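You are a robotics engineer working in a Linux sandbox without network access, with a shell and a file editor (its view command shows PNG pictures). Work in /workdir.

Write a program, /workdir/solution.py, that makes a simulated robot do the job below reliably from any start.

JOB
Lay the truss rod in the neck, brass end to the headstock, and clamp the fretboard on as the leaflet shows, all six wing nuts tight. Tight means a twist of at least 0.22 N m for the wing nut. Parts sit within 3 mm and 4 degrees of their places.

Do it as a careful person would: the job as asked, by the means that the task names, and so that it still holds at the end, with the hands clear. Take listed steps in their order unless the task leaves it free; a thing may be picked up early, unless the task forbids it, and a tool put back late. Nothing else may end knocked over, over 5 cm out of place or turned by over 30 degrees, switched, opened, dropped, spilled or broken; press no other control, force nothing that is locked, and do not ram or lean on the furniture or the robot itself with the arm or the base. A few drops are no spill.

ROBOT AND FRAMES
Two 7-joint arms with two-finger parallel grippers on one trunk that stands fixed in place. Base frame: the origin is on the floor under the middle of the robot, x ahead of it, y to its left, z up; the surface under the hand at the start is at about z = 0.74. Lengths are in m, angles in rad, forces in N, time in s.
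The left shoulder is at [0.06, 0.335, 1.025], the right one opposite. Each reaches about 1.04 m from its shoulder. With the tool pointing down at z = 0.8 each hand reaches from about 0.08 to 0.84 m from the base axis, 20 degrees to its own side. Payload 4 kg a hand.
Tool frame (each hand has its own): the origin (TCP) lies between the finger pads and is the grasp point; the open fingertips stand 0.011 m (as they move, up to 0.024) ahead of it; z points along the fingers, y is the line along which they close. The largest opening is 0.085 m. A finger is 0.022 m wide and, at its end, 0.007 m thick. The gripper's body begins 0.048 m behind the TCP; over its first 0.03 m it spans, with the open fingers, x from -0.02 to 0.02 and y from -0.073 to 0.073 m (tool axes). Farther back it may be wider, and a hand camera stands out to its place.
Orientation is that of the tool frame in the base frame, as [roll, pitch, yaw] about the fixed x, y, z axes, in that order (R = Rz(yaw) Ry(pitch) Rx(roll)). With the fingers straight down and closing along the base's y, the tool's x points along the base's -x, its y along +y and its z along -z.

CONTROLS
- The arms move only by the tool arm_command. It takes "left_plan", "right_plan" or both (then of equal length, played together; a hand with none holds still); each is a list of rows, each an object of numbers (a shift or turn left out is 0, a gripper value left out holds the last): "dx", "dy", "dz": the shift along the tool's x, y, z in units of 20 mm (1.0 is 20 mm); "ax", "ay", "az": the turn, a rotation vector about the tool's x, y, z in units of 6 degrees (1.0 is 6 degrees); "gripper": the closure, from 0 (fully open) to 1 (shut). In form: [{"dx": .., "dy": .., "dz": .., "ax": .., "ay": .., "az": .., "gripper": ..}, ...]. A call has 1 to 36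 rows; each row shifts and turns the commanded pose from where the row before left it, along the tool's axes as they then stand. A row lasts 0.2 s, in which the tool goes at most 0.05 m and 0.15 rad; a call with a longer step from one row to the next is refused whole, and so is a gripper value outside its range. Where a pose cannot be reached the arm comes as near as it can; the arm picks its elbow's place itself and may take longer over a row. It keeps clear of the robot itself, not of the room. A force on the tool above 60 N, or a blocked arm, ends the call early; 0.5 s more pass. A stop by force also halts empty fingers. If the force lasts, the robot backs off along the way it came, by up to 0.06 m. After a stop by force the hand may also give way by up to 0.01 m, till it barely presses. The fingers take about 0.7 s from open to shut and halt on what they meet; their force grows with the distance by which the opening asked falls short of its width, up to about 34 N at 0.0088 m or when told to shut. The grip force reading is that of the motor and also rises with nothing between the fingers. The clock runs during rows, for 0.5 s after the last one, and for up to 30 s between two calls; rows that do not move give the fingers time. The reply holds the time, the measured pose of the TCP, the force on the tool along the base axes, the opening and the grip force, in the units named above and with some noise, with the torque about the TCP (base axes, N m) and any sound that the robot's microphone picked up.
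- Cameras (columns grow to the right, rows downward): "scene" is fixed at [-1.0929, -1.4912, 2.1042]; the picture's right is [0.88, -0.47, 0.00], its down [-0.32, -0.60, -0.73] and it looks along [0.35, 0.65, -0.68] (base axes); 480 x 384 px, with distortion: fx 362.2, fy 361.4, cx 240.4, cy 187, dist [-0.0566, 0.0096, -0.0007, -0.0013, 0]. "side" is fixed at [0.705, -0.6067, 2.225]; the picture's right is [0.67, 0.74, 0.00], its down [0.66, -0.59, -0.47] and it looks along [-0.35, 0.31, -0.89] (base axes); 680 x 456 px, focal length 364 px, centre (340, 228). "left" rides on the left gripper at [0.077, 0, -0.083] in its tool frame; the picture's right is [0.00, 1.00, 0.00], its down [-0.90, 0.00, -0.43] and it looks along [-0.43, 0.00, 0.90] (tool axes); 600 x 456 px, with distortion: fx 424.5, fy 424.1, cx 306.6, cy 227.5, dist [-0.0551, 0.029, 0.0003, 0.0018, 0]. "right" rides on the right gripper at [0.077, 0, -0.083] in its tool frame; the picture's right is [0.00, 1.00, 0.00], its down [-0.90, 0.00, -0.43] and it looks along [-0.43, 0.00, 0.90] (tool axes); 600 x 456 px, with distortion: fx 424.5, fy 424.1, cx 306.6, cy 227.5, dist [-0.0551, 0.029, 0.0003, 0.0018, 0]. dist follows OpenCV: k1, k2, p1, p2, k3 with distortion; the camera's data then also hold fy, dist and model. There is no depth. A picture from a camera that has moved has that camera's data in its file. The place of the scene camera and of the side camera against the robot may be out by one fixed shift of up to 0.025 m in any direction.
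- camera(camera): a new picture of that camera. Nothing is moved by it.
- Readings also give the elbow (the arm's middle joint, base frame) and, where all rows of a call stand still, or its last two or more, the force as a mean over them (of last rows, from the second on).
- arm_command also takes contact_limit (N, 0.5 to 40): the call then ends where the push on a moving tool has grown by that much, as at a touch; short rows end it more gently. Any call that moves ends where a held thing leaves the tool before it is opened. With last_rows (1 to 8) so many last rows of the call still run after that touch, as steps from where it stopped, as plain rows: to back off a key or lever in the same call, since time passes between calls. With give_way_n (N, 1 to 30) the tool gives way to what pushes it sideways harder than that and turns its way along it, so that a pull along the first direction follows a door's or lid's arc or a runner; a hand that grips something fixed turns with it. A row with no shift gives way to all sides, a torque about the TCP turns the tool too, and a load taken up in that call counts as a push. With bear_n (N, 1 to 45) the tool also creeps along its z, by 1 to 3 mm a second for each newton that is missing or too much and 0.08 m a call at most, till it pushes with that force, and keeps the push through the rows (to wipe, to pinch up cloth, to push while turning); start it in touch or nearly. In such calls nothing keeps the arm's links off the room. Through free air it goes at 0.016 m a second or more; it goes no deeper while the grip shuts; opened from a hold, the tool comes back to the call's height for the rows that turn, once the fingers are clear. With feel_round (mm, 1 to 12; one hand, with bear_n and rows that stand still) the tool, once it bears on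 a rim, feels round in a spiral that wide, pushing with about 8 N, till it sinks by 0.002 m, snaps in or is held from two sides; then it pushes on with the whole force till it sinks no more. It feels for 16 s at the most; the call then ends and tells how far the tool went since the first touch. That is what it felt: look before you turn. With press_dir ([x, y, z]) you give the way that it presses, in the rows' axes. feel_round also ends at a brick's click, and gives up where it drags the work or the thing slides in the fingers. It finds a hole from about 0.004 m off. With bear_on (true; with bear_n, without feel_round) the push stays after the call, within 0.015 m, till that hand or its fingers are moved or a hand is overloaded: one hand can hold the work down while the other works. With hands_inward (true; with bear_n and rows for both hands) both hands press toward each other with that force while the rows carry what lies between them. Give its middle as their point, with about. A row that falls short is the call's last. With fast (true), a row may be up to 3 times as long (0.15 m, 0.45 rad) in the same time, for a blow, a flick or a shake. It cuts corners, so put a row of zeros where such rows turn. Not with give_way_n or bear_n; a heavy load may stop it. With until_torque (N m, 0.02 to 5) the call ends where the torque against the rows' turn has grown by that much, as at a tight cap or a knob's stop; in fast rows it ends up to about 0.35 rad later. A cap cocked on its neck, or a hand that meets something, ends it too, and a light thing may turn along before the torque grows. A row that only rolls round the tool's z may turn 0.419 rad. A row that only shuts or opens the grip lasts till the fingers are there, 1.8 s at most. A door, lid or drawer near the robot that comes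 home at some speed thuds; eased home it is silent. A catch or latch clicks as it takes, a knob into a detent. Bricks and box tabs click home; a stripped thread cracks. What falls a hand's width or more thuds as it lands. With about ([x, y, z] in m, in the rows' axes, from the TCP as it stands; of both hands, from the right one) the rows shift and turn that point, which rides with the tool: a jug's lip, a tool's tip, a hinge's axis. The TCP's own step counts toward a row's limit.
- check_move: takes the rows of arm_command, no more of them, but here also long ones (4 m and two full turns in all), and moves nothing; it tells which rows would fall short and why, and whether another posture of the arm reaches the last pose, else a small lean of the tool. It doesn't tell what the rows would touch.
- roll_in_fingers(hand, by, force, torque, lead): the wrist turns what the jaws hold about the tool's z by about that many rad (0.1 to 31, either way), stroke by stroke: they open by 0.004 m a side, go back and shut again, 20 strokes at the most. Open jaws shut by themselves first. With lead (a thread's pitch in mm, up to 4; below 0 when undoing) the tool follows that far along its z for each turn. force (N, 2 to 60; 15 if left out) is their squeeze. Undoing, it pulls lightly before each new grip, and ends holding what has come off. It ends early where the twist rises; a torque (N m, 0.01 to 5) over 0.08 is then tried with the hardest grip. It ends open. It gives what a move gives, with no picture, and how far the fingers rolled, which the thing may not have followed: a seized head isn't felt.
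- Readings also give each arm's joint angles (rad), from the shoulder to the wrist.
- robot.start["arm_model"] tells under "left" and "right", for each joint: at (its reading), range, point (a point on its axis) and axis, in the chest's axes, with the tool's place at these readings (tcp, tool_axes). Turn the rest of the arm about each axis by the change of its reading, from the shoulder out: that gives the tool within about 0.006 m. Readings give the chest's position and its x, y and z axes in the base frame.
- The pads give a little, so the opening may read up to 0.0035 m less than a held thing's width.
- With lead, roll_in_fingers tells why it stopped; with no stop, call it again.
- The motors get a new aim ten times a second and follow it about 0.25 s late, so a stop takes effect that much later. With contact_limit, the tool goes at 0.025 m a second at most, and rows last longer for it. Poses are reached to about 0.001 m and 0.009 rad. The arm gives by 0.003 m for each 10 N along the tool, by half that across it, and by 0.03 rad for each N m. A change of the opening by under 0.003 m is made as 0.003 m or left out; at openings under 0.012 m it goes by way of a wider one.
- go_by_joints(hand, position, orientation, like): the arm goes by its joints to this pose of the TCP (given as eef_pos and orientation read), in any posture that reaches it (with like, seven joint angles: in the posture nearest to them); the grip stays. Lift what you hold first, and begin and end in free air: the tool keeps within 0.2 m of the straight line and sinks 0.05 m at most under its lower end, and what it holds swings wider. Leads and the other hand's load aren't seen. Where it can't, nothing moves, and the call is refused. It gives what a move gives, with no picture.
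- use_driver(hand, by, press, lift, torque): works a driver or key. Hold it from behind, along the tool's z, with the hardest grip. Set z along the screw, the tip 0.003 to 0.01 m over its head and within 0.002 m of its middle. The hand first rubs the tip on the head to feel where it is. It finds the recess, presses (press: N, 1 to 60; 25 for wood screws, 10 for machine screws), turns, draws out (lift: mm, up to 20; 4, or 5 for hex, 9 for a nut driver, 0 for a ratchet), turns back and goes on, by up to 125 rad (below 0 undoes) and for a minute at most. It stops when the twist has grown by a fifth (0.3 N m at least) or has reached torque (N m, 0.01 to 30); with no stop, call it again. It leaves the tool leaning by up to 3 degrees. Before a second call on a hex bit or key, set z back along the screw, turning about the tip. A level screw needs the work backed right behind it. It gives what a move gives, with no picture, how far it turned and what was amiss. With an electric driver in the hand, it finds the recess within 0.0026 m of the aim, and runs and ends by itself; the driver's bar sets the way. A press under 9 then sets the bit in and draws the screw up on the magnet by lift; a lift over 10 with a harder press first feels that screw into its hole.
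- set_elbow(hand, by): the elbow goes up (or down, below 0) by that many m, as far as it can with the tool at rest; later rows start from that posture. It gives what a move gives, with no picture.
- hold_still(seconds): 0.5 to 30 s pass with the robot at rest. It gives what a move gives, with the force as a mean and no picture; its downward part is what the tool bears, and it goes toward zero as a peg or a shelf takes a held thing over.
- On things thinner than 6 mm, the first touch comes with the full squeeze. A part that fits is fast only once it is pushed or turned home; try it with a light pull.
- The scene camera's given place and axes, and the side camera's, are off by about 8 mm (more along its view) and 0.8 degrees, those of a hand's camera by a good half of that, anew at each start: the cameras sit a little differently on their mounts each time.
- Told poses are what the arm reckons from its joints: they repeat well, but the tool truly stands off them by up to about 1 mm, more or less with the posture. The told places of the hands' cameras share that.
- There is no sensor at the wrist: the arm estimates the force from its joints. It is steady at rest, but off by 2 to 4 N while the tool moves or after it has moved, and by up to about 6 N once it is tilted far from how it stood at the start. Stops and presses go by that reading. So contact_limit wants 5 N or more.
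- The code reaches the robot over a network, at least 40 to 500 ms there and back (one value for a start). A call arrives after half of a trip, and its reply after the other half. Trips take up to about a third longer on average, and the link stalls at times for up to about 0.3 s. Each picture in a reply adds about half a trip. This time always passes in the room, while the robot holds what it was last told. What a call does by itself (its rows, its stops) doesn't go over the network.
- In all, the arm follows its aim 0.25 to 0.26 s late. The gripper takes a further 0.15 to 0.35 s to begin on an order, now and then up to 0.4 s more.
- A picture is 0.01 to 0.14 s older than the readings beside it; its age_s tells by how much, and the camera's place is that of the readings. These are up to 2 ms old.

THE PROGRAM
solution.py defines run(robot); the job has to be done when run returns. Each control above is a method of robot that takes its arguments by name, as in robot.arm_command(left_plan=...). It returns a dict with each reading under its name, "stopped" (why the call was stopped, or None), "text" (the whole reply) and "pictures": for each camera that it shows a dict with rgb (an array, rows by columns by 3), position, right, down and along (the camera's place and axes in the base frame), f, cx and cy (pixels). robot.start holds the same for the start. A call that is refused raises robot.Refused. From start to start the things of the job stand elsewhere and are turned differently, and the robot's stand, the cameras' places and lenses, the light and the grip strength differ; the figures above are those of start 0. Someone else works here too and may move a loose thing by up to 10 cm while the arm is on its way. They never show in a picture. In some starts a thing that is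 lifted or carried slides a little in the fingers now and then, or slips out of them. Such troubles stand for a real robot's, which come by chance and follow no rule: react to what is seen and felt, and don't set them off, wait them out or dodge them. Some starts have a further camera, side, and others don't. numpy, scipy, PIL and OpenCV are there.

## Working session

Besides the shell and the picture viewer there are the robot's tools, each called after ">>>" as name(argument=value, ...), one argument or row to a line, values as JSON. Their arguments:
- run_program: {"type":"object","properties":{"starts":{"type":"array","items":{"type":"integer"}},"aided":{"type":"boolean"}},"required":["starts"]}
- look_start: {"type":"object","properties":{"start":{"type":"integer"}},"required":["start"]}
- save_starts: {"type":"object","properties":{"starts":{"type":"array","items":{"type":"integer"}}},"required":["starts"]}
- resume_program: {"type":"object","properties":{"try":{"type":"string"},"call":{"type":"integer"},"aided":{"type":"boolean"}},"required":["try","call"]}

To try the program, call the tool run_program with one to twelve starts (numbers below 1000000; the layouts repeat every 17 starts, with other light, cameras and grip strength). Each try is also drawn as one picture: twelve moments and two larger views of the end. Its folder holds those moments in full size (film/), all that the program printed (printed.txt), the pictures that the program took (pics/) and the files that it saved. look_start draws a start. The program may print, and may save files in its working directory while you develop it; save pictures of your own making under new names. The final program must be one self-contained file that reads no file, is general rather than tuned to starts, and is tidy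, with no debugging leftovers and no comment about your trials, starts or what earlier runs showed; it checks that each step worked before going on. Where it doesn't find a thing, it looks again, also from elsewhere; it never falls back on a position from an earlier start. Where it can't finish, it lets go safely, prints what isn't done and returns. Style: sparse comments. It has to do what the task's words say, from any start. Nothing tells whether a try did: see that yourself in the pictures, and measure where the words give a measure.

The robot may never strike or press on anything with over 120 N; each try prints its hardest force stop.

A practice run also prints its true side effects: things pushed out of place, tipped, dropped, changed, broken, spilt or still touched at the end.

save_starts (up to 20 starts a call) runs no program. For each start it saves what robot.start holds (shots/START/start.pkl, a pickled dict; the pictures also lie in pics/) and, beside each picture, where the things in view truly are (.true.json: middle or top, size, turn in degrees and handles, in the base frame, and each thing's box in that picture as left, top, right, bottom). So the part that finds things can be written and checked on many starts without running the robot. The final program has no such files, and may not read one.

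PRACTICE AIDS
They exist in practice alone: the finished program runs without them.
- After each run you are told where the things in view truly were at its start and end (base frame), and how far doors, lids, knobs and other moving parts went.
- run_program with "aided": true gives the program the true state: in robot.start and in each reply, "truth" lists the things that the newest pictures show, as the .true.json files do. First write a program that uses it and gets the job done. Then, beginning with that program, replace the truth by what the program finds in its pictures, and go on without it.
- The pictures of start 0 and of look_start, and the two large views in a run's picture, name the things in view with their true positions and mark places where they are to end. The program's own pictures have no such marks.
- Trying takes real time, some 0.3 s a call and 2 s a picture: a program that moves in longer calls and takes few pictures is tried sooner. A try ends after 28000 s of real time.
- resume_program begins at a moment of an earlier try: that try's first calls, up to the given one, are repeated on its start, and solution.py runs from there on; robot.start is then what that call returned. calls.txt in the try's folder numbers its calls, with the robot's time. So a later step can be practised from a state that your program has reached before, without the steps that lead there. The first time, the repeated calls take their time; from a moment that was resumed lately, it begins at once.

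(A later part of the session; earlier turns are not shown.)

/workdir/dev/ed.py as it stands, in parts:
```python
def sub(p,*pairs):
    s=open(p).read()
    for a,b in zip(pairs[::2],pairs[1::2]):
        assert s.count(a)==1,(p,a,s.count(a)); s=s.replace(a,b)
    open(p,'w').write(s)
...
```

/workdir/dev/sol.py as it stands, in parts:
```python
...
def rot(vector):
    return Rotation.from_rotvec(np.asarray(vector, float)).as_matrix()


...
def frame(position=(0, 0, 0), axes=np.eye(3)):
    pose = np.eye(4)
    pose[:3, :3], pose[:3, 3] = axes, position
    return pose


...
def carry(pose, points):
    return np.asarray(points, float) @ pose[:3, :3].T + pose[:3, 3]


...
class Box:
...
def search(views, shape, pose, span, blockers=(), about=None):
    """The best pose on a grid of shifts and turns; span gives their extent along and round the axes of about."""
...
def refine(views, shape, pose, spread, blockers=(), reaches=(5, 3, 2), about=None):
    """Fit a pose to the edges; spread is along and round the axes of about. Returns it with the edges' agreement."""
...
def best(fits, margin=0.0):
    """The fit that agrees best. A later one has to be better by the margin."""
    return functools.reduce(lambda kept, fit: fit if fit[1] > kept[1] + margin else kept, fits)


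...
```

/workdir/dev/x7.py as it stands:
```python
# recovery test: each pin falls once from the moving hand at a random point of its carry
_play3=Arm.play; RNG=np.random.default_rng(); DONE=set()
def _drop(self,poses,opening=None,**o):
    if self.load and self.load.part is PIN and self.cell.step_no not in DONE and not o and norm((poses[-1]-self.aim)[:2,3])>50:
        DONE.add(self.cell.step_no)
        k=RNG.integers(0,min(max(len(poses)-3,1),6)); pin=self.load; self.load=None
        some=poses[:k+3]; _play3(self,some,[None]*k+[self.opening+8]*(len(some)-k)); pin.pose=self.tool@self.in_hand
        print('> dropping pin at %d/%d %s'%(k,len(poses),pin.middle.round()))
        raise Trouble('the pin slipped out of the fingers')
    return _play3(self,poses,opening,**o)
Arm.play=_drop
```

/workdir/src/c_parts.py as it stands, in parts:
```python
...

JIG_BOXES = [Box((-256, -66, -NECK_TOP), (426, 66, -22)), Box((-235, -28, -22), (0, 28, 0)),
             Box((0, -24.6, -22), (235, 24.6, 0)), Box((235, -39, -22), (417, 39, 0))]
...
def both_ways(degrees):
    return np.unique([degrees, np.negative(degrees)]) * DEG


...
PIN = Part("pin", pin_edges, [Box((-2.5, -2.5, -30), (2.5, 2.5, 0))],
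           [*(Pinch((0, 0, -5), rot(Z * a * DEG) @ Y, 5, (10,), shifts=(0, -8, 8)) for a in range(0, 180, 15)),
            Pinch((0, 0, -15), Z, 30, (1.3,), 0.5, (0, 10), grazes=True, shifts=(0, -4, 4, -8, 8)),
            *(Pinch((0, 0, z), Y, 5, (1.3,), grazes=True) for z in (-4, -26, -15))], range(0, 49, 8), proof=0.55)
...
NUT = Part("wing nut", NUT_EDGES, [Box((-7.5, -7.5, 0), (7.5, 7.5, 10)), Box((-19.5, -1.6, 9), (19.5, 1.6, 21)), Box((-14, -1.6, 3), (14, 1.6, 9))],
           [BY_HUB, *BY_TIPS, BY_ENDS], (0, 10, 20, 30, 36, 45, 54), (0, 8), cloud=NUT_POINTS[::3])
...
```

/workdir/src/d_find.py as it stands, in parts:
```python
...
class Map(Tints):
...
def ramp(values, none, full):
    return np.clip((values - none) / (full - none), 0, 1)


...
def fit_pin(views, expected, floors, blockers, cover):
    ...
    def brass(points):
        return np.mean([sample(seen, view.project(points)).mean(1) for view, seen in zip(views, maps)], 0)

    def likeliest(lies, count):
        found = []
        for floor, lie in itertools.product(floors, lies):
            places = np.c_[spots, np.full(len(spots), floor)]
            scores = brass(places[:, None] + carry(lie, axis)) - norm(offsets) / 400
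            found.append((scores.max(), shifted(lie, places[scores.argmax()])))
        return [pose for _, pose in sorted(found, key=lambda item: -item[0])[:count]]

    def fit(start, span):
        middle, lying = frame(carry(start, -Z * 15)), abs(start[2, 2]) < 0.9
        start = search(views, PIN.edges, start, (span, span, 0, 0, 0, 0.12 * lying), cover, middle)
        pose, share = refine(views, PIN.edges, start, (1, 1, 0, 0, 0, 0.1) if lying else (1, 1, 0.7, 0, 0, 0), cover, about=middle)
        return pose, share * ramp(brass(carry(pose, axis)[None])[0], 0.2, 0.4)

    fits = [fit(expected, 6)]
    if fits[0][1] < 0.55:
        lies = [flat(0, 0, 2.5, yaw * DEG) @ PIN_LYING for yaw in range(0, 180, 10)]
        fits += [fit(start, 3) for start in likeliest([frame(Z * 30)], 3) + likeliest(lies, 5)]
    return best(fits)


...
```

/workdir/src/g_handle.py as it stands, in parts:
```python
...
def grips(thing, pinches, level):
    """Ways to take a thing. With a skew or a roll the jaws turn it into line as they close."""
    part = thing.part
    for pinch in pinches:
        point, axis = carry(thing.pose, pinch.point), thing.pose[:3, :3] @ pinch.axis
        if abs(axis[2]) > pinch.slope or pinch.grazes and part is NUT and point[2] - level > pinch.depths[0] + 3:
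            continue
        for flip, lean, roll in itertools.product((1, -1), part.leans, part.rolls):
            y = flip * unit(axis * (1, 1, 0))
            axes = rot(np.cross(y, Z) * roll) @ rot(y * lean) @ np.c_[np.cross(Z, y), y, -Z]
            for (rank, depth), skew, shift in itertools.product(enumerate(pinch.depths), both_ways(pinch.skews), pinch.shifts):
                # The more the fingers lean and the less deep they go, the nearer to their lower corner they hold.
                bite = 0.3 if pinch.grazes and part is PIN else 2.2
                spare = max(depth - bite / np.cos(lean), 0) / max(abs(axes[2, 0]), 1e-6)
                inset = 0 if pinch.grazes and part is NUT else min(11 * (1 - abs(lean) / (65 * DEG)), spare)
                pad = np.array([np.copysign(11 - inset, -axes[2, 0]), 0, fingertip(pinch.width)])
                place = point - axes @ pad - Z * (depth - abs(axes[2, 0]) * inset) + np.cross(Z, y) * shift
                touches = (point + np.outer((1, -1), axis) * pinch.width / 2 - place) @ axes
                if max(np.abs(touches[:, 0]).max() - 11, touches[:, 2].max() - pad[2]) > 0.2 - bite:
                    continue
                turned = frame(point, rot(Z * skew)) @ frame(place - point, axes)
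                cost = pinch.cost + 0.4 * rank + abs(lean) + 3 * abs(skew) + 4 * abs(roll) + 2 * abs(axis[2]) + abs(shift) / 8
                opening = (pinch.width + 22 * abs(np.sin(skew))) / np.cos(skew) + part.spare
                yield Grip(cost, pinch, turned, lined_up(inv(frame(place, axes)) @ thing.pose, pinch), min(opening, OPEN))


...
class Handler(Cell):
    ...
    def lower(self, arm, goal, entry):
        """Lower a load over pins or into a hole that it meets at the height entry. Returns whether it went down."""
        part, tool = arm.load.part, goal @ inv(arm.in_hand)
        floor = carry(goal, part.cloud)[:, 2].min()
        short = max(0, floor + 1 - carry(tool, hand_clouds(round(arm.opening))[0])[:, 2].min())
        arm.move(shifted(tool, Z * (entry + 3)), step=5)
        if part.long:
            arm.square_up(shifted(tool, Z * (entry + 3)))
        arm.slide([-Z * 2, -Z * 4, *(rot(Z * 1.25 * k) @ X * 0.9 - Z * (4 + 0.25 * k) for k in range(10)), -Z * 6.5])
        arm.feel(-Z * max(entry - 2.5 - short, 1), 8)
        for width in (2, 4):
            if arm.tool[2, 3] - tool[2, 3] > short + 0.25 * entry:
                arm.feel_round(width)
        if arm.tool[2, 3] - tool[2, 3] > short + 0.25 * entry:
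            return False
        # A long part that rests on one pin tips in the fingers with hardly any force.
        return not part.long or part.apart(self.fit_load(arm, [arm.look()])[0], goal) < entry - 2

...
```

```bash
cd /workdir && for s in 0 5; do echo "=== $s"; sed -n '/## step 1/,$p' runs/059_start$s/log.txt | sed 's/boar(.*bar([^)]*)//; s/nut([^)]*) //g' | cut -c1-200 | head -48; done
```

```text
=== 0
## step 1 put call 87 t=153
  [95] take pin [ 604.42 -230.72  780.42] yaw 91.8 tilt 0.0 right: width 5 open 17 lean 0 twist 0.1 stretch 559 cost 0.6 -> goal tilt 0 lean 0 twist 0.1
     got width 4.7
> dropping pin at 3/8 [ 551. -104.  812.]
Setback: the pin slipped out of the fingers.
   [108] seated pin False share 0.13 off 0.1 [ 0.  -0.1  0.1 -0.  -0.  -0. ]
   [136] stock  pin(607,-287,765) pin(551,-104,812) pin(711,54,770) pin(582,-152,770)
   [142] locate pin True share 1.00 at [ 573. -152.  755.] moved 77.9
> push pin True from [ 573. -152.  755.] to [ 636. -152.  755.]
   [159] locate pin True share 0.81 at [ 591. -153.  742.] moved 46.0
> drag nut board True from [ 562. -260.  745.] to [ 563. -277.  746.]
   [177] locate pin False share 0.03 at [ 591. -153.  742.] moved 0.0
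Setback: the pin is not where it was.
   [195] stock  pin(607,-305,765) pin(591,-153,742) nut(324,-108,751)
> push pin True from [ 592. -154.  742.] to [ 629. -154.  742.]
   [212] locate pin True share 0.91 at [ 592. -152.  742.] moved 37.5
> push pin False from [ 592. -152.  742.] to [ 592. -152.  742.]
Setback: the pin can't be taken where it lies.
   [242] stock  pin(607,-305,765) pin(592,-152,742) pin(710,54,770)
  [248] take pin [ 607.51 -304.8   780.53] yaw 91.8 tilt 0.0 right: width 5 open 17 lean 0 twist -0.0 stretch 553 cost 0.6 -> goal tilt 0 lean 0 twist 0.1
     got width 4.7
   [257] in hand, 1 views: share 0.45 slid 0.7 [-0.5  0.  -0.5 -0.  -0.   0. ]
   [260] in hand, 2 views: share 0.96 slid 1.9 [ 0.6 -0.5 -1.6 -0.  -0.4 -0. ]
   [263] lowered True: off [0.3 0.2 1. ] F [-0.3 -2.6  5.8]
   [270] seated pin True share 0.96 off 0.4 [ 0.1 -0.2  0.3 -0.  -0.  -0. ]
## step 2 put call 271 t=492
   [279] locate pin False share 0.00 at [710.  54. 770.] moved 0.0
Setback: the pin is not where it was.
   [295] stock  pin(592,-152,742) pin(219,-32,770)
   [301] locate pin False share 0.00 at [219. -32. 770.] moved 0.0
Setback: the pin is not where it was.
   [331] stock  pin(592,-152,742) pin(710,54,770) pin(222,-304,770)
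   [337] locate pin False share 0.00 at [ 222. -304.  770.] moved 0.0
Setback: the pin is not where it was.
   [355] stock  pin(592,-152,742) nut(323,-108,751)
> push pin False from [ 592. -152.  742.] to [ 592. -152.  742.]
Setback: the pin can't be taken where it lies.
   [391] stock  pin(592,-152,742) pin(710,54,770)
   [399] locate pin False share 0.00 at [710.  54. 770.] moved 0.0
Setback: the pin is not where it was.
   [415] stock  pin(592,-152,742) nut(323,-108,751)
> push pin False from [ 592. -152.  742.] to [ 592. -152.  742.]
Setback: the pin can't be taken where it lies.
   [451] stock  pin(592,-152,742) pin(710,54,770)
   [462] locate pin False share 0.04 at [710.  54. 770.] moved 0.0
Setback: the pin is not where it was.
   [478] stock  pin(592,-152,742) nut(323,-108,751)
> push pin False from [ 592. -152.  742.] to [ 592. -152.  742.]
=== 5
## step 1 put call 86 t=154
  [94] take pin [ 591.35 -225.1   781.  ] yaw 90.7 tilt 0.0 right: width 5 open 17 lean 0 twist 0.1 stretch 548 cost 0.6 -> goal tilt 0 lean 0 twist 0.1
     got width 4.7
> dropping pin at 1/6 [ 557. -129.  811.]
Setback: the pin slipped out of the fingers.
   [107] seated pin False share 0.00 off 0.0 [ 0.  0. -0.  0.  0. -0.]
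   [135] stock  pin(593,-281,765) pin(557,-129,811) pin(586,-159,770)
   [144] locate pin False share 0.49 at [ 557. -129.  811.] moved 0.0
Setback: the pin is not where it was.
   [162] stock  pin(593,-281,765) pin(557,-129,811) pin(574,-167,770)
  [168] take pin [ 591.75 -280.55  780.77] yaw 90.7 tilt 0.0 right: width 5 open 17 lean 0 twist -0.1 stretch 540 cost 1.4 -> goal tilt 0 lean 0 twist 0.6
     got width 4.7
   [177] in hand, 1 views: share 0.55 slid 0.7 [-0.2  0.  -0.3 -0.  -0.7 -0. ]
   [180] lowered True: off [-0.2 -0.2 -0. ] F [ 1.7 -1.3  1.9]
   [185] seated pin True share 1.00 off 0.2 [ 0.1 -0.  -0.2 -0.1 -0.1  0. ]
## step 2 put call 186 t=317
   [195] locate pin False share 0.42 at [ 574. -167.  770.] moved 0.0
Setback: the pin is not where it was.
   [225] stock  pin(557,-129,811) pin(586,-158,770)
   [234] locate pin False share 0.44 at [ 557. -129.  811.] moved 0.0
Setback: the pin is not where it was.
   [252] stock  pin(557,-129,811) pin(574,-167,770)
   [261] locate pin False share 0.43 at [ 574. -167.  770.] moved 0.0
Setback: the pin is not where it was.
   [291] stock  pin(557,-129,811) pin(586,-160,770)
   [300] locate pin False share 0.43 at [ 557. -129.  811.] moved 0.0
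Setback: the pin is not where it was.
   [318] stock  pin(557,-129,811) pin(574,-167,770)
   [327] locate pin False share 0.43 at [ 574. -167.  770.] moved 0.0
Setback: the pin is not where it was.
   [357] stock  pin(557,-129,811) pin(586,-160,770)
   [366] locate pin False share 0.45 at [ 557. -129.  811.] moved 0.0
Setback: the pin is not where it was.
   [384] stock  pin(557,-129,811) pin(574,-167,770)
   [393] locate pin False share 0.43 at [ 574. -167.  770.] moved 0.0
Setback: the pin is not where it was.
   [423] stock  pin(557,-129,811) pin(586,-159,770)
   [432] locate pin True share 0.50 at [ 574. -161.  750.] moved 70.5
  [432] take pin [ 577.5  -146.28  750.3 ] yaw 76.2 tilt 90.0 right: width 5 open 17 lean 0 twist 1.0 stretch 540 cost 0.6 -> goal tilt 90 lean 0 twist -0.3
     grazed after -0.1 F [ 0.2 -0.4  2.8]
     got width 4.7
> dropping pin at 5/20 [ 525. -102.  882.]
Setback: the pin slipped out of the fingers.
END t=760 calls 445 NOT DONE 1
```

```bash
cd /workdir && cat dev/vm.py | head -40; cat dev/t64.py; ls runs/059_start5/v01[3-9]*.pkl
```

```text
# usage: vm.py out.png cols scale run:call[+]...
import os; os.chdir('/workdir')
from off import *
P={p.name:p for p in sol.__dict__.values() if isinstance(p,Part)}
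ims=[]
for it in sys.argv[4:]:
    mark=it.endswith('+'); run,n=it.rstrip('+').split(':')
    c,vs,d=load(f'runs/{run}/v{int(n):04d}.pkl')
    im=draw(vs[0],[(P[k].edges,p) for k,p,f in d['things'] if not f] if mark else [],float(sys.argv[3])).copy(); cv2.putText(im,it[4:],(4,16),0,.55,(0,255,255),2); ims.append(im)
sheet(ims,sys.argv[1],int(sys.argv[2]))
from t36 import *
import re
# all pairs of views that were taken to locate a pin after a drop
ims=[]
for run in sys.argv[1:]:
    log=open('runs/'+run+'/log.txt').read(); R=[]
    calls=[(int(a),np.array(b.split(),float)) for a,b in re.findall(r'\[(\d+)\] locate pin \w+ share \S+ at \[([^\]]*)\]',log)]
    for call,p in calls:
        c,vs=state(run,call)
        if max(norm(v.camera[:3,3]-p) for v in vs)>330: continue
        t=Thing(PIN,frame(p+Z*15),True); c.things.append(t)
        pose,sh=c.fit_small(vs,t,t.pose); R.append('%d %s>%s t%.0f %.2f'%(call,p[:2].astype(int),Thing(PIN,pose).middle.round().astype(int),tilt_of(pose)/DEG,sh))
    print(run,' | '.join(R))
runs/059_start5/v0132.pkl
runs/059_start5/v0135.pkl
runs/059_start5/v0138.pkl
runs/059_start5/v0141.pkl
runs/059_start5/v0144.pkl
runs/059_start5/v0151.pkl
runs/059_start5/v0154.pkl
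runs/059_start5/v0159.pkl
runs/059_start5/v0162.pkl
runs/059_start5/v0165.pkl
runs/059_start5/v0168.pkl
runs/059_start5/v0171.pkl
runs/059_start5/v0177.pkl
runs/059_start5/v0185.pkl
runs/059_start5/v0189.pkl
runs/059_start5/v0192.pkl
runs/059_start5/v0195.pkl
```

```bash
cd /workdir && python3 dev/vm.py a.png 3 0.8 059_start5:141 059_start5:144 059_start5:192 059_start5:195 $(ls runs/059_start0/v02[01]*.pkl | tail -2 | sed 's/.*v0*\([0-9]*\).pkl/059_start0:\1/')
```

```text
(no output)
```

View /workdir/view/a.png

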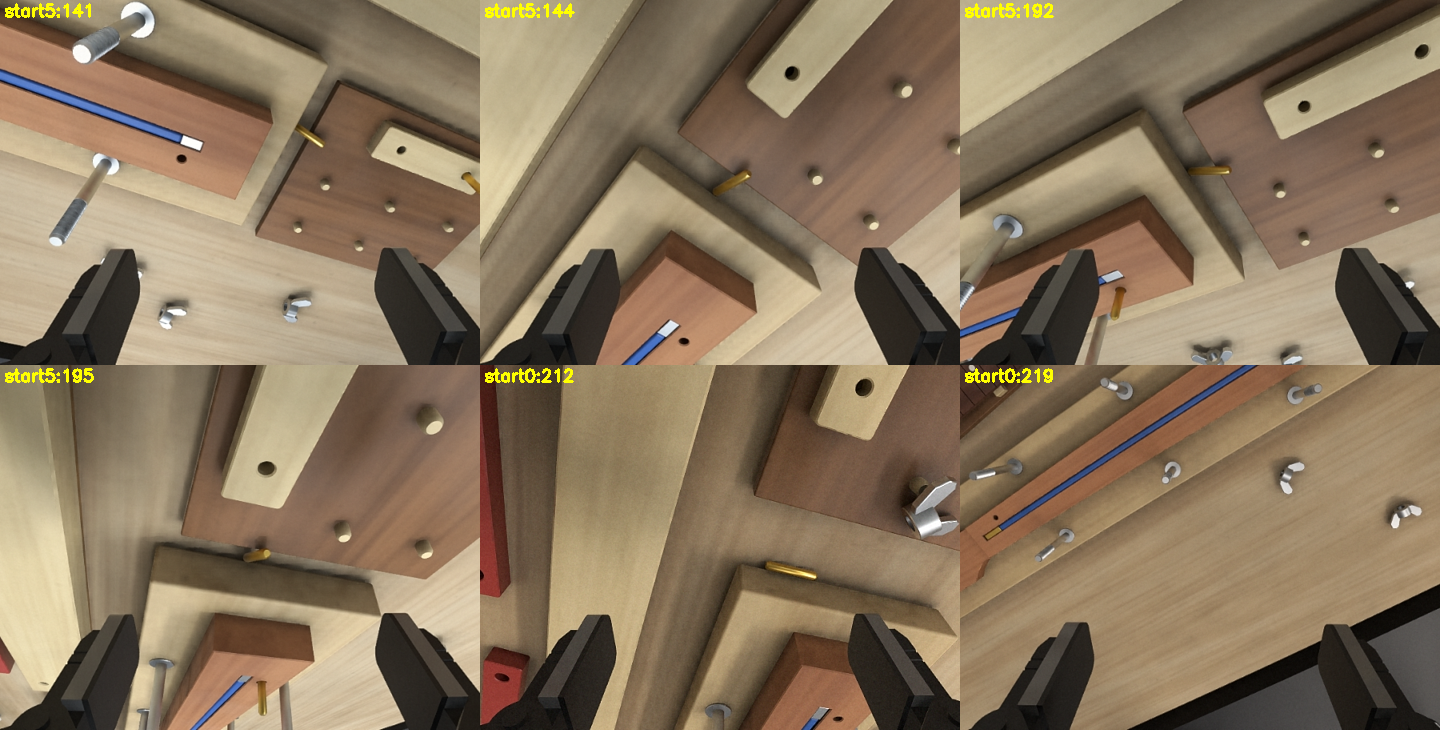

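```bash
cd /workdir && python3 - <<'E'
import sys; sys.path.insert(0,'dev')
from ed import *
sub('src/d_find.py',
'''        fits += [fit(start, 3) for start in likeliest([frame(Z * 30)], 3) + likeliest(lies, 5)]
    return best(fits)
''','''        lying = likeliest(lies, 5)
        fits += [fit(start, 3) for start in likeliest([frame(Z * 30)], 3) + lying]
    if best(fits)[1] < 0.6:
        slants = [frame(-Z * 15, rot(Y * angle)) @ frame(Z * 15) for angle in both_ways((20, 45))]
        fits += [fit(start @ slant, 3, 1) for start in lying[:3] for slant in slants]
    return best(fits)
''',
'''    def fit(start, span):
        middle, lying = frame(carry(start, -Z * 15)), abs(start[2, 2]) < 0.9
        start = search(views, PIN.edges, start, (span, span, 0, 0, 0, 0.12 * lying), cover, middle)
        pose, share = refine(views, PIN.edges, start, (1, 1, 0, 0, 0, 0.1) if lying else (1, 1, 0.7, 0, 0, 0), cover, about=middle)
        return pose, share * ramp(brass(carry(pose, axis)[None])[0], 0.2, 0.4)

    fits = [fit(expected, 6)]
    if fits[0][1] < 0.55:
''','''    def fit(start, span, propped=False):
        middle, lying = frame(carry(start, -Z * 15)), abs(start[2, 2]) < 0.99
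        start = search(views, PIN.edges, start, (span, span, 0, 0, 0, 0.12 * lying), cover, middle)
        spread = (2, 2, 3, 0.15, 0.15, 0.15) if propped else (1, 1, 0, 0, 0, 0.1) if lying else (1, 1, 0.7, 0, 0, 0)
        pose, share = refine(views, PIN.edges, start, spread, cover, about=middle)
        return pose, share * ramp(brass(carry(pose, axis)[None])[0], 0.2, 0.4) - 0.1 * propped

    fits = [fit(expected, 6)]
    if fits[0][1] < 0.6:
''')
sub('src/c_parts.py','shifts=(0, -4, 4, -8, 8))','shifts=(0, -4, 4, -8, 8, -10, 10))')
sub('src/g_handle.py',
'''        if abs(axis[2]) > pinch.slope or pinch.grazes and part is NUT and point[2] - level > pinch.depths[0] + 3:
            continue
''','''        lying = point[2] - level < pinch.depths[0] + 3 if part is NUT else abs(thing.pose[2, 2]) < 0.6
        if abs(axis[2]) > pinch.slope or pinch.grazes and not lying:
            continue
''',
'''        floor = carry(goal, part.cloud)[:, 2].min()
''','''        floor = carry(goal, part.cloud)[:, 2].min() + entry * (part is PIN)
''')
E
python3 dev/build.py; time python3 dev/t64.py 059_start5 059_start0 057_start0 057_start9 059_start12; python3 dev/t66.py 059_start0:212 059_start5:432 058_start5:163
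```

```text
059_start5 144 [ 557 -129]>[ 570 -170  742] t90 0.67 | 195 [ 574 -167]>[ 573 -163  749] t120 0.76 | 234 [ 557 -129]>[ 571 -163  742] t90 0.75 | 261 [ 574 -167]>[ 569 -162  742] t90 0.61 | 300 [ 557 -129]>[ 571 -164  742] t90 0.64 | 327 [ 574 -167]>[ 568 -163  742] t90 0.61 | 366 [ 557 -129]>[ 571 -164  742] t90 0.78 | 393 [ 574 -167]>[ 573 -164  750] t122 0.72 | 432 [ 574 -161]>[ 571 -163  742] t90 0.70
059_start0 142 [ 573 -152]>[ 573 -152  755] t0 1.00 | 159 [ 591 -153]>[ 592 -153  742] t0 0.62 | 177 [ 591 -153]>[ 584 -169  768] t90 0.17 | 212 [ 592 -152]>[ 592 -152  742] t90 0.91 | 279 [710  54]>[712  54 770] t0 0.00 | 301 [219 -32]>[220 -30 770] t0 0.00 | 337 [ 222 -304]>[ 221 -308  770] t0 0.00 | 399 [710  54]>[712  54 770] t0 0.00 | 462 [710  54]>[710  54 770] t0 0.00
057_start0 246 [ 604 -225]>[ 583 -164  742] t90 0.58 | 273 [ 607 -287]>[ 602 -285  765] t0 0.00 | 342 [ 605 -231]>[ 583 -164  742] t90 0.69 | 381 [ 606 -281]>[ 611 -287  749] t0 0.00 | 450 [ 604 -226]>[ 583 -164  742] t90 0.51
057_start9 237 [ 601 -442]>[ 608 -495  752] t136 0.56 | 323 [ 602 -442]>[ 600 -443  765] t0 0.00 | 359 [ 561 -351]>[ 554 -315  790] t90 0.80 | 386 [ 601 -497]>[ 600 -498  765] t0 0.00 | 422 [ 561 -350]>[ 555 -315  790] t90 0.73 | 446 [ 555 -315]>[ 555 -314  790] t90 0.55 | 457 [ 545 -351]>[ 556 -314  790] t90 0.88 | 493 [ 513 -384]>[ 555 -316  791] t107 0.46 | 517 [ 555 -315]>[ 555 -315  790] t90 0.63 | 528 [ 545 -351]>[ 555 -314  790] t94 0.63 | 564 [ 561 -350]>[ 555 -315  790] t90 0.60
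059_start12 147 [ 567 -298]>[ 567 -298  768] t90 0.70 | 280 [ 591 -410]>[ 591 -410  775] t0 0.86 | 420 [ 535 -298]>[ 535 -297  770] t0 0.00 | 449 [545 628]>[536 686 744] t137 0.29 | 488 [537 669]>[536 680 742] t39 0.36 | 515 [433 650]>[424 661 742] t90 0.18 | 554 [373 667]>[422 725 754] t0 0.15
059_start0:212 [ 592. -152.  742.] axis [ 1. -0.  0.] 0.91 ['push None 8s']
    {'5 reach': 370, '5 hit bench0,jig0,jig1': 190, '5 hit jig0,jig1': 62, '30 reach': 60, '30 hit jig0,jig1': 53, '30 hit jig0': 52, '30 hit jig0,jig1,jig3': 37, '5 hit bench0,jig0': 35, '5 hit bench0,jig0,jig1,jig2,nut1': 30, '5 hit bench0,bench3,jig0,jig1,jig2,jig3,nut1,rod1': 20}
059_start5:432 [ 571. -163.  742.] axis [0.2 1.  0. ] 0.70 ['drag nut board [  0. -18.]', 'aside w5 lean 7']
058_start5:163 [ 584. -154.  742.] axis [1.  0.1 0. ] 0.79 ['drag nut board [  0. -18.]', 'push [54.  0.] 6s']
    {'5 reach': 429, '5 hit bench0,jig0,jig1': 190, '30 hit jig0': 104, '5 hit jig0,jig1': 64, '5 hit bench0,jig0,jig1,jig2': 60, '30 reach': 52, '30 hit jig0,jig1': 34, '5 hit bench0,jig0': 15, '5 hit bench0,bench3,board3,jig0,jig1,jig2,jig3': 10, '30 hit jig0,jig1,jig3,rod3': 10}
real	0m57.771s
user	0m57.304s
sys	0m0.272s
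```

```bash
cd /workdir && python3 - <<'E'
import sys; sys.path.insert(0,'dev')
from ed import *
sub('src/d_find.py',
'''    if best(fits)[1] < 0.6:
        slants =''','''        slants =''',
'fit(start @ slant, 3, 1)','fit(start @ slant, 3, True)')
sub('src/c_parts.py','Box((-256, -66,','Box((-254.5, -66,')
E
python3 dev/build.py; time python3 dev/t64.py 059_start5; python3 dev/build.py LAST=3 rec.py x7.py go.py
```

```text
059_start5 144 [ 557 -129]>[ 572 -164  748] t125 0.80 | 195 [ 574 -167]>[ 573 -163  749] t120 0.76 | 234 [ 557 -129]>[ 573 -164  749] t126 0.80 | 261 [ 574 -167]>[ 573 -164  749] t123 0.78 | 300 [ 557 -129]>[ 573 -164  750] t124 0.75 | 327 [ 574 -167]>[ 573 -163  749] t121 0.77 | 366 [ 557 -129]>[ 573 -163  749] t123 0.80 | 393 [ 574 -167]>[ 573 -164  750] t122 0.72 | 432 [ 574 -161]>[ 573 -163  749] t123 0.85
real	0m17.196s
user	0m17.202s
sys	0m0.106s
```

```bash
cd /workdir && sed -i 's/abs(thing.pose\[2, 2\]) < 0.6/abs(thing.pose[2, 2]) < 0.8/' src/g_handle.py && python3 dev/build.py && python3 dev/build.py LAST=3 rec.py x7.py go.py
```

```text
(no output)
```

>>> run_program(
  starts=[0,5,12,3,6,7,10,13],
)

```text
start 0: the program ran to its end; ended at 429 s after 241 calls; force stops 0; side effects: none; picture: runs/060_start0/film.png
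truly, at the start (base frame, m): blue truss rod middle [0.773, 0.376, 0.745], turned -89.0 degrees; slotted rosewood fretboard middle [0.697, 0.354, 0.76], turned -86.0 degrees; long maple caul middle [0.689, -0.137, 0.752], turned -92.0 degrees; brass locating pin middle [0.604, -0.231, 0.766], turned -88.0 degrees; brass locating pin middle [0.606, -0.287, 0.766], turned -88.0 degrees; red clamp bar middle [0.758, 0.031, 0.746], turned -8.0 degrees; red clamp bar middle [0.759, -0.156, 0.746], turned 0.0 degrees; red clamp bar middle [0.879, -0.212, 0.746], turned 5.0 degrees; wing nut middle [0.433, -0.005, 0.748], turned -54.0 degrees; wing nut middle [0.694, -0.403, 0.748], turned 45.0 degrees; wing nut middle [0.761, -0.27, 0.748], turned 4.0 degrees; wing nut middle [0.545, -0.194, 0.757], turned -39.0 degrees; wing nut middle [0.774, -0.331, 0.748], turned 120.0 degrees; wing nut board middle [0.557, -0.261, 0.75], turned -88.0 degrees; neck clamping jig middle [0.557, 0.19, 0.79], turned -90.0 degrees; short brace middle [0.567, -0.564, 0.745], turned 0.0 degrees
truly, at the end (base frame, m): blue truss rod middle [0.557, 0.114, 0.783], turned -90.0 degrees; slotted rosewood fretboard middle [0.697, 0.354, 0.76], turned -86.0 degrees; long maple caul middle [0.689, -0.137, 0.752], turned -92.0 degrees; brass locating pin middle [0.569, 0.3, 0.792], turned 177.0 degrees; red clamp bar middle [0.758, 0.031, 0.746], turned -8.0 degrees; red clamp bar middle [0.759, -0.156, 0.746], turned 0.0 degrees; red clamp bar middle [0.879, -0.212, 0.746], turned 5.0 degrees; wing nut middle [0.433, -0.005, 0.748], turned -54.0 degrees; wing nut middle [0.694, -0.403, 0.748], turned 45.0 degrees; wing nut middle [0.761, -0.27, 0.748], turned 4.0 degrees; wing nut middle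 [0.32, -0.107, 0.748], turned -87.0 degrees; wing nut middle [0.774, -0.331, 0.748], turned 120.0 degrees; short tone bar middle [0.432, -0.608, 0.747], turned 2.0 degrees; long tone bar middle [0.442, -0.652, 0.747], turned -1.0 degrees; short brace middle [0.567, -0.564, 0.745], turned 0.0 degrees; red-marked cross brace middle [0.497, -0.698, 0.747], turned 0.0 degrees
> dropping pin at 4/8 [545. -89. 812.] [102]
Setback: the pin slipped out of the fingers. [102]
> dropping pin at 3/22 [ 586. -138.  812.] [181]
Setback: the pin slipped out of the fingers. [181]
END t=429 calls 241 done [241]

start 5: the program ran to its end; ended at 717 s after 410 calls; force stops 0; side effects: none; picture: runs/060_start5/film.png
truly, at the start (base frame, m): blue truss rod middle [0.772, 0.327, 0.745], turned -90.0 degrees; slotted rosewood fretboard middle [0.685, 0.388, 0.76], turned -90.0 degrees; long maple caul middle [0.684, -0.15, 0.752], turned -90.0 degrees; brass locating pin middle [0.591, -0.225, 0.766], turned -89.0 degrees; brass locating pin middle [0.592, -0.281, 0.766], turned -89.0 degrees; red clamp bar middle [0.741, 0.006, 0.746], turned -3.0 degrees; red clamp bar middle [0.813, -0.14, 0.746], turned 91.0 degrees; red clamp bar middle [0.888, -0.305, 0.746], turned 143.0 degrees; wing nut middle [0.396, -0.246, 0.748], turned -1.0 degrees; wing nut middle [0.387, -0.072, 0.748], turned 78.0 degrees; wing nut middle [0.337, -0.133, 0.748], turned -15.0 degrees; wing nut middle [0.764, -0.22, 0.748], turned -138.0 degrees; wing nut middle [0.569, -0.417, 0.748], turned -123.0 degrees; wing nut middle [0.75, -0.298, 0.748], turned -122.0 degrees; neck clamping jig middle [0.557, 0.19, 0.79], turned -90.0 degrees; wing nut board middle [0.544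, -0.254, 0.75], turned -89.0 degrees
truly, at the end (base frame, m): blue truss rod middle [0.557, 0.114, 0.783], turned -90.0 degrees; slotted rosewood fretboard middle [0.685, 0.388, 0.76], turned -90.0 degrees; long maple caul middle [0.684, -0.15, 0.752], turned -90.0 degrees; brass locating pin middle [0.398, 0.051, 0.742], turned 120.0 degrees; red clamp bar middle [0.741, 0.006, 0.746], turned -3.0 degrees; red clamp bar middle [0.813, -0.14, 0.746], turned 91.0 degrees; red clamp bar middle [0.888, -0.305, 0.746], turned 143.0 degrees; wing nut middle [0.396, -0.246, 0.748], turned -1.0 degrees; wing nut middle [0.337, -0.133, 0.748], turned -15.0 degrees; wing nut middle [0.569, -0.417, 0.748], turned -123.0 degrees; short tone bar middle [0.432, -0.608, 0.747], turned 2.0 degrees; long tone bar middle [0.442, -0.652, 0.747], turned -1.0 degrees; short brace middle [0.567, -0.564, 0.745], turned 0.0 degrees; red-marked cross brace middle [0.497, -0.698, 0.747], turned 0.0 degrees; black speed knob middle [0.429, 0.811, 0.747], turned -90.0 degrees; knurled thumb bolt middle [0.617, 0.775, 0.762], turned -90.0 degrees
> dropping pin at 4/8 [544. -91. 812.] [102]
Setback: the pin slipped out of the fingers. [102]
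> dropping pin at 2/21 [ 581. -165.  812.] [178]
Setback: the pin slipped out of the fingers. [178]
> push pin False from [397.  52. 742.] to [397.  52. 742.] [226]
Setback: the pin can't be taken where it lies. [226]
> push pin False from [398.  52. 742.] to [398.  52. 742.] [262]
Setback: the pin can't be taken where it lies. [262]
> push pin False from [398.  52. 742.] to [398.  52. 742.] [286]
Setback: the pin can't be taken where it lies. [286]
> push pin False from [398.  52. 742.] to [398.  52. 742.] [322]
Setback: the pin can't be taken where it lies. [322]
> push pin False from [398.  52. 742.] to [398.  52. 742.] [346]
Setback: the pin can't be taken where it lies. [346]
> push pin False from [398.  52. 742.] to [398.  52. 742.] [382]
END t=717 calls 410 NOT DONE 1 [410]

start 12: the program ran to its end; ended at 375 s after 226 calls; force stops 0; side effects: none; picture: runs/060_start12/film.png
truly, at the start (base frame, m): blue truss rod middle [0.765, 0.197, 0.745], turned -90.0 degrees; slotted rosewood fretboard middle [0.702, 0.203, 0.76], turned -87.0 degrees; long maple caul middle [0.68, -0.351, 0.752], turned -89.0 degrees; brass locating pin middle [0.594, -0.373, 0.766], turned -88.0 degrees; brass locating pin middle [0.596, -0.429, 0.766], turned -88.0 degrees; red clamp bar middle [0.741, -0.134, 0.746], turned 179.0 degrees; red clamp bar middle [0.896, -0.381, 0.746], turned -50.0 degrees; red clamp bar middle [0.749, -0.464, 0.746], turned 4.0 degrees; wing nut middle [0.422, -0.346, 0.748], turned 79.0 degrees; wing nut middle [0.902, -0.468, 0.748], turned 89.0 degrees; wing nut middle [0.554, -0.567, 0.748], turned -87.0 degrees; wing nut middle [0.344, -0.082, 0.748], turned -97.0 degrees; wing nut middle [0.757, -0.354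, 0.748], turned 0.0 degrees; wing nut board middle [0.547, -0.402, 0.75], turned -88.0 degrees; neck clamping jig middle [0.557, 0.04, 0.79], turned -90.0 degrees; short brace middle [0.567, -0.714, 0.745], turned 0.0 degrees
truly, at the end (base frame, m): blue truss rod middle [0.557, -0.036, 0.783], turned -90.0 degrees; slotted rosewood fretboard middle [0.702, 0.203, 0.76], turned -87.0 degrees; long maple caul middle [0.68, -0.351, 0.752], turned -89.0 degrees; brass locating pin middle [0.569, 0.15, 0.792], turned 33.0 degrees; red clamp bar middle [0.741, -0.134, 0.746], turned 179.0 degrees; red clamp bar middle [0.896, -0.381, 0.746], turned -50.0 degrees; red clamp bar middle [0.749, -0.464, 0.746], turned 4.0 degrees; wing nut middle [0.294, -0.401, 0.748], turned -145.0 degrees; wing nut middle [0.422, -0.346, 0.748], turned 79.0 degrees; wing nut middle [0.554, -0.567, 0.748], turned -87.0 degrees; wing nut middle [0.344, -0.082, 0.748], turned -97.0 degrees; black speed knob middle [0.429, 0.661, 0.747], turned -90.0 degrees; black speed knob middle [0.367, 0.673, 0.747], turned -90.0 degrees; black speed knob middle [0.429, 0.723, 0.747], turned -90.0 degrees; black speed knob middle [0.367, 0.735, 0.747], turned -90.0 degrees; hardware board middle [0.562, 0.685, 0.75], turned -90.0 degrees
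> dropping pin at 0/8 [ 578. -333.  812.] [100]
Setback: the pin slipped out of the fingers. [100]
> dropping pin at 4/21 [ 572. -246.  811.] [172]
Setback: the pin slipped out of the fingers. [172]
END t=375 calls 226 done [226]

start 3: the program ran to its end; ended at 668 s after 431 calls; force stops 0; side effects: none; picture: runs/060_start3/film.png
truly, at the start (base frame, m): blue truss rod middle [0.753, 0.327, 0.745], turned -90.0 degrees; slotted rosewood fretboard middle [0.679, 0.334, 0.76], turned -88.0 degrees; long maple caul middle [0.667, -0.153, 0.752], turned -91.0 degrees; brass locating pin middle [0.563, -0.274, 0.766], turned -82.0 degrees; brass locating pin middle [0.571, -0.329, 0.766], turned -82.0 degrees; red clamp bar middle [0.756, 0.029, 0.746], turned 0.0 degrees; red clamp bar middle [0.727, -0.183, 0.746], turned -4.0 degrees; red clamp bar middle [0.818, -0.298, 0.746], turned 138.0 degrees; wing nut middle [0.389, -0.119, 0.748], turned -82.0 degrees; wing nut middle [0.501, -0.237, 0.757], turned -87.0 degrees; wing nut middle [0.514, -0.364, 0.757], turned 114.0 degrees; wing nut middle [0.787, -0.19, 0.748], turned 105.0 degrees; wing nut board middle [0.52, -0.308, 0.75], turned -82.0 degrees; short brace middle [0.567, -0.564, 0.745], turned 0.0 degrees; neck clamping jig middle [0.557, 0.19, 0.79], turned -90.0 degrees; short brace middle [0.587, -0.608, 0.745], turned 3.0 degrees
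truly, at the end (base frame, m): blue truss rod middle [0.557, 0.114, 0.783], turned -90.0 degrees; slotted rosewood fretboard middle [0.679, 0.334, 0.76], turned -88.0 degrees; long maple caul middle [0.667, -0.153, 0.752], turned -91.0 degrees; brass locating pin middle [0.573, -0.221, 0.751], turned -173.0 degrees; red clamp bar middle [0.756, 0.029, 0.746], turned 0.0 degrees; red clamp bar middle [0.727, -0.183, 0.746], turned -4.0 degrees; red clamp bar middle [0.818, -0.298, 0.746], turned 138.0 degrees; wing nut middle [0.501, -0.238, 0.757], turned -87.0 degrees; wing nut middle [0.38, -0.385, 0.748], turned 40.0 degrees; wing nut middle [0.515, -0.367, 0.757], turned 113.0 degrees; short tone bar middle [0.432, -0.608, 0.747], turned 2.0 degrees; long tone bar middle [0.442, -0.652, 0.747], turned -1.0 degrees; red-marked cross brace middle [0.497, -0.698, 0.747], turned 0.0 degrees; black speed knob middle [0.429, 0.811, 0.747], turned -90.0 degrees; black speed knob middle [0.367, 0.823, 0.747], turned -90.0 degrees; wing nut board middle [0.52, -0.309, 0.75], turned -82.0 degrees
> dropping pin at 0/7 [ 555. -197.  811.] [110]
Setback: the pin slipped out of the fingers. [110]
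> dropping pin at 2/20 [ 570. -200.  813.] [187]
Setback: the pin slipped out of the fingers. [187]
Setback: the fingers met something on their way to the pin. [221]
Setback: the fingers met something on their way to the pin. [262]
Setback: the fingers met something on their way to the pin. [291]
Setback: the pin is not where it was. [330]
Setback: the fingers met something on their way to the pin. [359]
Setback: the pin is not where it was. [396]
Setback: the fingers met something on their way to the pin. [427]
END t=668 calls 431 NOT DONE 1 [431]

start 6: the program ran to its end; ended at 629 s after 401 calls; force stops 0; side effects: none; picture: runs/060_start6/film.png
truly, at the start (base frame, m): blue truss rod middle [0.76, 0.308, 0.745], turned -93.0 degrees; slotted rosewood fretboard middle [0.683, 0.377, 0.76], turned -87.0 degrees; long maple caul middle [0.67, -0.136, 0.752], turned -90.0 degrees; brass locating pin middle [0.596, -0.236, 0.766], turned -88.0 degrees; brass locating pin middle [0.599, -0.292, 0.766], turned -88.0 degrees; red clamp bar middle [0.754, 0.013, 0.746], turned 8.0 degrees; red clamp bar middle [0.738, -0.172, 0.746], turned -6.0 degrees; red clamp bar middle [0.839, -0.245, 0.746], turned -168.0 degrees; wing nut middle [0.388, -0.08, 0.748], turned -91.0 degrees; wing nut middle [0.776, -0.285, 0.748], turned 43.0 degrees; wing nut middle [0.568, -0.398, 0.748], turned 3.0 degrees; wing nut middle [0.498, -0.395, 0.748], turned 9.0 degrees; wing nut middle [0.355, -0.154, 0.748], turned 99.0 degrees; wing nut middle [0.345, -0.22, 0.748], turned 32.0 degrees; wing nut board middle [0.549, -0.266, 0.75], turned -88.0 degrees; neck clamping jig middle [0.557, 0.19, 0.79], turned -90.0 degrees
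truly, at the end (base frame, m): blue truss rod middle [0.557, 0.114, 0.783], turned -90.0 degrees; slotted rosewood fretboard middle [0.683, 0.377, 0.76], turned -87.0 degrees; long maple caul middle [0.67, -0.136, 0.752], turned -90.0 degrees; red clamp bar middle [0.754, 0.013, 0.746], turned 8.0 degrees; red clamp bar middle [0.738, -0.172, 0.746], turned -6.0 degrees; red clamp bar middle [0.839, -0.245, 0.746], turned -168.0 degrees; wing nut middle [0.388, -0.08, 0.748], turned -91.0 degrees; wing nut middle [0.776, -0.285, 0.748], turned 43.0 degrees; wing nut middle [0.568, -0.398, 0.748], turned 3.0 degrees; wing nut middle [0.498, -0.395, 0.748], turned 9.0 degrees; wing nut middle [0.355, -0.154, 0.748], turned 99.0 degrees; wing nut middle [0.345, -0.22, 0.748], turned 32.0 degrees; short tone bar middle [0.432, -0.608, 0.747], turned 2.0 degrees; long tone bar middle [0.442, -0.652, 0.747], turned -1.0 degrees; short brace middle [0.567, -0.564, 0.745], turned 0.0 degrees; red-marked cross brace middle [0.497, -0.698, 0.747], turned 0.0 degrees
> dropping pin at 0/8 [ 581. -193.  813.] [102]
Setback: the pin slipped out of the fingers. [102]
> dropping pin at 5/22 [574. -74. 812.] [174]
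Setback: the pin slipped out of the fingers. [174]
Setback: the pin is not where it was. [201]
Setback: the pin is not where it was. [237]
Setback: the pin has moved. [264]
Setback: the pin has moved. [307]
Setback: the pin has moved. [334]
Setback: the pin is not where it was. [370]
Setback: the pin has moved. [397]
END t=628 calls 401 NOT DONE 1 [401]

start 7: the program ran to its end; ended at 387 s after 226 calls; force stops 0; side effects: none; picture: runs/060_start7/film.png
truly, at the start (base frame, m): blue truss rod middle [0.74, 0.205, 0.745], turned -91.0 degrees; slotted rosewood fretboard middle [0.681, 0.29, 0.76], turned -90.0 degrees; long maple caul middle [0.686, -0.235, 0.752], turned -88.0 degrees; brass locating pin middle [0.6, -0.342, 0.766], turned -90.0 degrees; brass locating pin middle [0.6, -0.398, 0.766], turned -90.0 degrees; red clamp bar middle [0.754, -0.118, 0.746], turned -3.0 degrees; red clamp bar middle [0.839, -0.243, 0.746], turned -89.0 degrees; red clamp bar middle [0.503, -0.522, 0.746], turned -88.0 degrees; wing nut middle [0.309, -0.333, 0.748], turned 27.0 degrees; wing nut middle [0.399, -0.083, 0.748], turned 151.0 degrees; wing nut middle [0.674, -0.524, 0.748], turned -59.0 degrees; wing nut middle [0.783, -0.369, 0.748], turned 70.0 degrees; wing nut middle [0.791, -0.303, 0.748], turned 160.0 degrees; wing nut middle [0.91, -0.29, 0.748], turned -156.0 degrees; neck clamping jig middle [0.557, 0.09, 0.79], turned -90.0 degrees; wing nut board middle [0.552, -0.37, 0.75], turned -90.0 degrees
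truly, at the end (base frame, m): blue truss rod middle [0.557, 0.014, 0.783], turned -90.0 degrees; slotted rosewood fretboard middle [0.681, 0.29, 0.76], turned -90.0 degrees; long maple caul middle [0.686, -0.235, 0.752], turned -88.0 degrees; brass locating pin middle [0.569, 0.2, 0.792], turned -51.0 degrees; red clamp bar middle [0.754, -0.118, 0.746], turned -3.0 degrees; red clamp bar middle [0.839, -0.243, 0.746], turned -89.0 degrees; red clamp bar middle [0.503, -0.522, 0.746], turned -88.0 degrees; wing nut middle [0.309, -0.333, 0.748], turned 27.0 degrees; wing nut middle [0.674, -0.524, 0.748], turned -59.0 degrees; wing nut middle [0.783, -0.369, 0.748], turned 70.0 degrees; wing nut middle [0.791, -0.303, 0.748], turned 160.0 degrees; wing nut middle [0.91, -0.29, 0.748], turned -156.0 degrees; short tone bar middle [0.432, -0.708, 0.747], turned 2.0 degrees; short brace middle [0.567, -0.664, 0.745], turned 0.0 degrees; long tone bar middle [0.442, -0.752, 0.747], turned -1.0 degrees; short brace middle [0.587, -0.708, 0.745], turned 3.0 degrees
> dropping pin at 1/7 [ 567. -253.  812.] [102]
Setback: the pin slipped out of the fingers. [102]
> dropping pin at 0/22 [ 593. -347.  812.] [173]
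Setback: the pin slipped out of the fingers. [173]
END t=387 calls 226 done [226]

start 10: the program ran to its end; ended at 465 s after 276 calls; force stops 0; side effects: none; picture: runs/060_start10/film.png
truly, at the start (base frame, m): blue truss rod middle [0.761, 0.236, 0.745], turned -89.0 degrees; slotted rosewood fretboard middle [0.69, 0.275, 0.76], turned -86.0 degrees; long maple caul middle [0.668, -0.257, 0.752], turned -91.0 degrees; brass locating pin middle [0.582, -0.336, 0.766], turned -87.0 degrees; brass locating pin middle [0.584, -0.392, 0.766], turned -87.0 degrees; red clamp bar middle [0.754, -0.082, 0.746], turned -3.0 degrees; red clamp bar middle [0.919, -0.335, 0.746], turned -35.0 degrees; red clamp bar middle [0.548, -0.504, 0.746], turned 78.0 degrees; wing nut middle [0.409, -0.048, 0.748], turned -178.0 degrees; wing nut middle [0.327, -0.165, 0.748], turned 129.0 degrees; wing nut middle [0.363, -0.305, 0.748], turned 60.0 degrees; wing nut middle [0.797, -0.289, 0.748], turned -64.0 degrees; wing nut middle [0.738, -0.237, 0.748], turned 134.0 degrees; wing nut middle [0.734, -0.329, 0.748], turned -72.0 degrees; neck clamping jig middle [0.557, 0.09, 0.79], turned -90.0 degrees; wing nut board middle [0.535, -0.367, 0.75], turned -87.0 degrees
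truly, at the end (base frame, m): blue truss rod middle [0.557, 0.014, 0.783], turned -90.0 degrees; slotted rosewood fretboard middle [0.69, 0.275, 0.76], turned -86.0 degrees; long maple caul middle [0.668, -0.257, 0.752], turned -91.0 degrees; brass locating pin middle [0.569, 0.2, 0.792], turned -115.0 degrees; red clamp bar middle [0.754, -0.082, 0.746], turned -3.0 degrees; red clamp bar middle [0.919, -0.335, 0.746], turned -35.0 degrees; red clamp bar middle [0.548, -0.504, 0.746], turned 78.0 degrees; wing nut middle [0.409, -0.048, 0.748], turned -178.0 degrees; wing nut middle [0.327, -0.165, 0.748], turned 129.0 degrees; wing nut middle [0.363, -0.305, 0.748], turned 60.0 degrees; wing nut middle [0.797, -0.289, 0.748], turned -64.0 degrees; wing nut middle [0.738, -0.237, 0.748], turned 134.0 degrees; black speed knob middle [0.429, 0.711, 0.747], turned -90.0 degrees; short tone bar middle [0.432, -0.708, 0.747], turned 2.0 degrees; black speed knob middle [0.367, 0.723, 0.747], turned -90.0 degrees; long tone bar middle [0.442, -0.752, 0.747], turned -1.0 degrees
Setback: the truss rod slipped out of the fingers. [64]
> dropping pin at 0/6 [ 563. -262.  812.] [149]
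Setback: the pin slipped out of the fingers. [149]
> dropping pin at 2/22 [ 575. -273.  812.] [208]
Setback: the pin slipped out of the fingers. [208]
END t=465 calls 276 done [276]

start 13: the program ran to its end; ended at 777 s after 420 calls; force stops 0; side effects: none; picture: runs/060_start13/film.png
truly, at the start (base frame, m): blue truss rod middle [0.774, 0.214, 0.745], turned -91.0 degrees; slotted rosewood fretboard middle [0.687, 0.203, 0.76], turned -89.0 degrees; long maple caul middle [0.69, -0.348, 0.752], turned -92.0 degrees; brass locating pin middle [0.6, -0.392, 0.766], turned -90.0 degrees; brass locating pin middle [0.6, -0.448, 0.766], turned -90.0 degrees; red clamp bar middle [0.758, -0.105, 0.746], turned 6.0 degrees; red clamp bar middle [0.842, -0.373, 0.746], turned 112.0 degrees; red clamp bar middle [0.866, -0.452, 0.746], turned 98.0 degrees; wing nut middle [0.386, -0.14, 0.748], turned -92.0 degrees; wing nut middle [0.323, -0.333, 0.748], turned 141.0 degrees; wing nut middle [0.527, -0.597, 0.748], turned 76.0 degrees; wing nut middle [0.426, -0.353, 0.748], turned -110.0 degrees; wing nut middle [0.615, -0.538, 0.748], turned 95.0 degrees; wing nut board middle [0.552, -0.42, 0.75], turned -90.0 degrees; neck clamping jig middle [0.557, 0.04, 0.79], turned -90.0 degrees; short brace middle [0.567, -0.714, 0.745], turned 0.0 degrees
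truly, at the end (base frame, m): blue truss rod middle [0.557, -0.036, 0.783], turned -90.0 degrees; slotted rosewood fretboard middle [0.687, 0.203, 0.76], turned -89.0 degrees; long maple caul middle [0.69, -0.348, 0.752], turned -92.0 degrees; red clamp bar middle [0.758, -0.105, 0.746], turned 6.0 degrees; red clamp bar middle [0.842, -0.373, 0.746], turned 112.0 degrees; red clamp bar middle [0.866, -0.452, 0.746], turned 98.0 degrees; wing nut middle [0.386, -0.14, 0.748], turned -92.0 degrees; wing nut middle [0.323, -0.333, 0.748], turned 141.0 degrees; wing nut middle [0.527, -0.597, 0.748], turned 76.0 degrees; wing nut middle [0.426, -0.353, 0.748], turned -110.0 degrees; wing nut middle [0.352, -0.441, 0.748], turned 60.0 degrees; black speed knob middle [0.429, 0.661, 0.747], turned -90.0 degrees; amber switch tip middle [0.542, 0.635, 0.758], turned -90.0 degrees; black speed knob middle [0.367, 0.673, 0.747], turned -90.0 degrees; knurled switch nut middle [0.542, 0.68, 0.76], turned -90.0 degrees; black speed knob middle [0.429, 0.723, 0.747], turned -90.0 degrees
> dropping pin at 0/7 [ 577. -331.  811.] [108]
Setback: the pin slipped out of the fingers. [108]
> push pin True from [ 619. -394.  753.] to [ 603. -334.  753.] [152]
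> push pin False from [ 610. -391.  751.] to [ 610. -391.  751.] [158]
Setback: the pin can't be taken where it lies. [158]
Setback: no loose pin is to be seen. [200]
> push pin False from [ 610. -391.  751.] to [ 610. -391.  751.] [236]
Setback: the pin can't be taken where it lies. [236]
> push pin False from [ 610. -391.  751.] to [ 610. -391.  751.] [260]
Setback: the pin can't be taken where it lies. [260]
> push pin False from [ 611. -391.  751.] to [ 611. -391.  751.] [296]
Setback: the pin can't be taken where it lies. [296]
> push pin False from [ 610. -392.  751.] to [ 610. -392.  751.] [320]
Setback: the pin can't be taken where it lies. [320]
> push pin False from [ 610. -391.  751.] to [ 610. -391.  751.] [356]
END t=776 calls 420 NOT DONE 1 [420]
```

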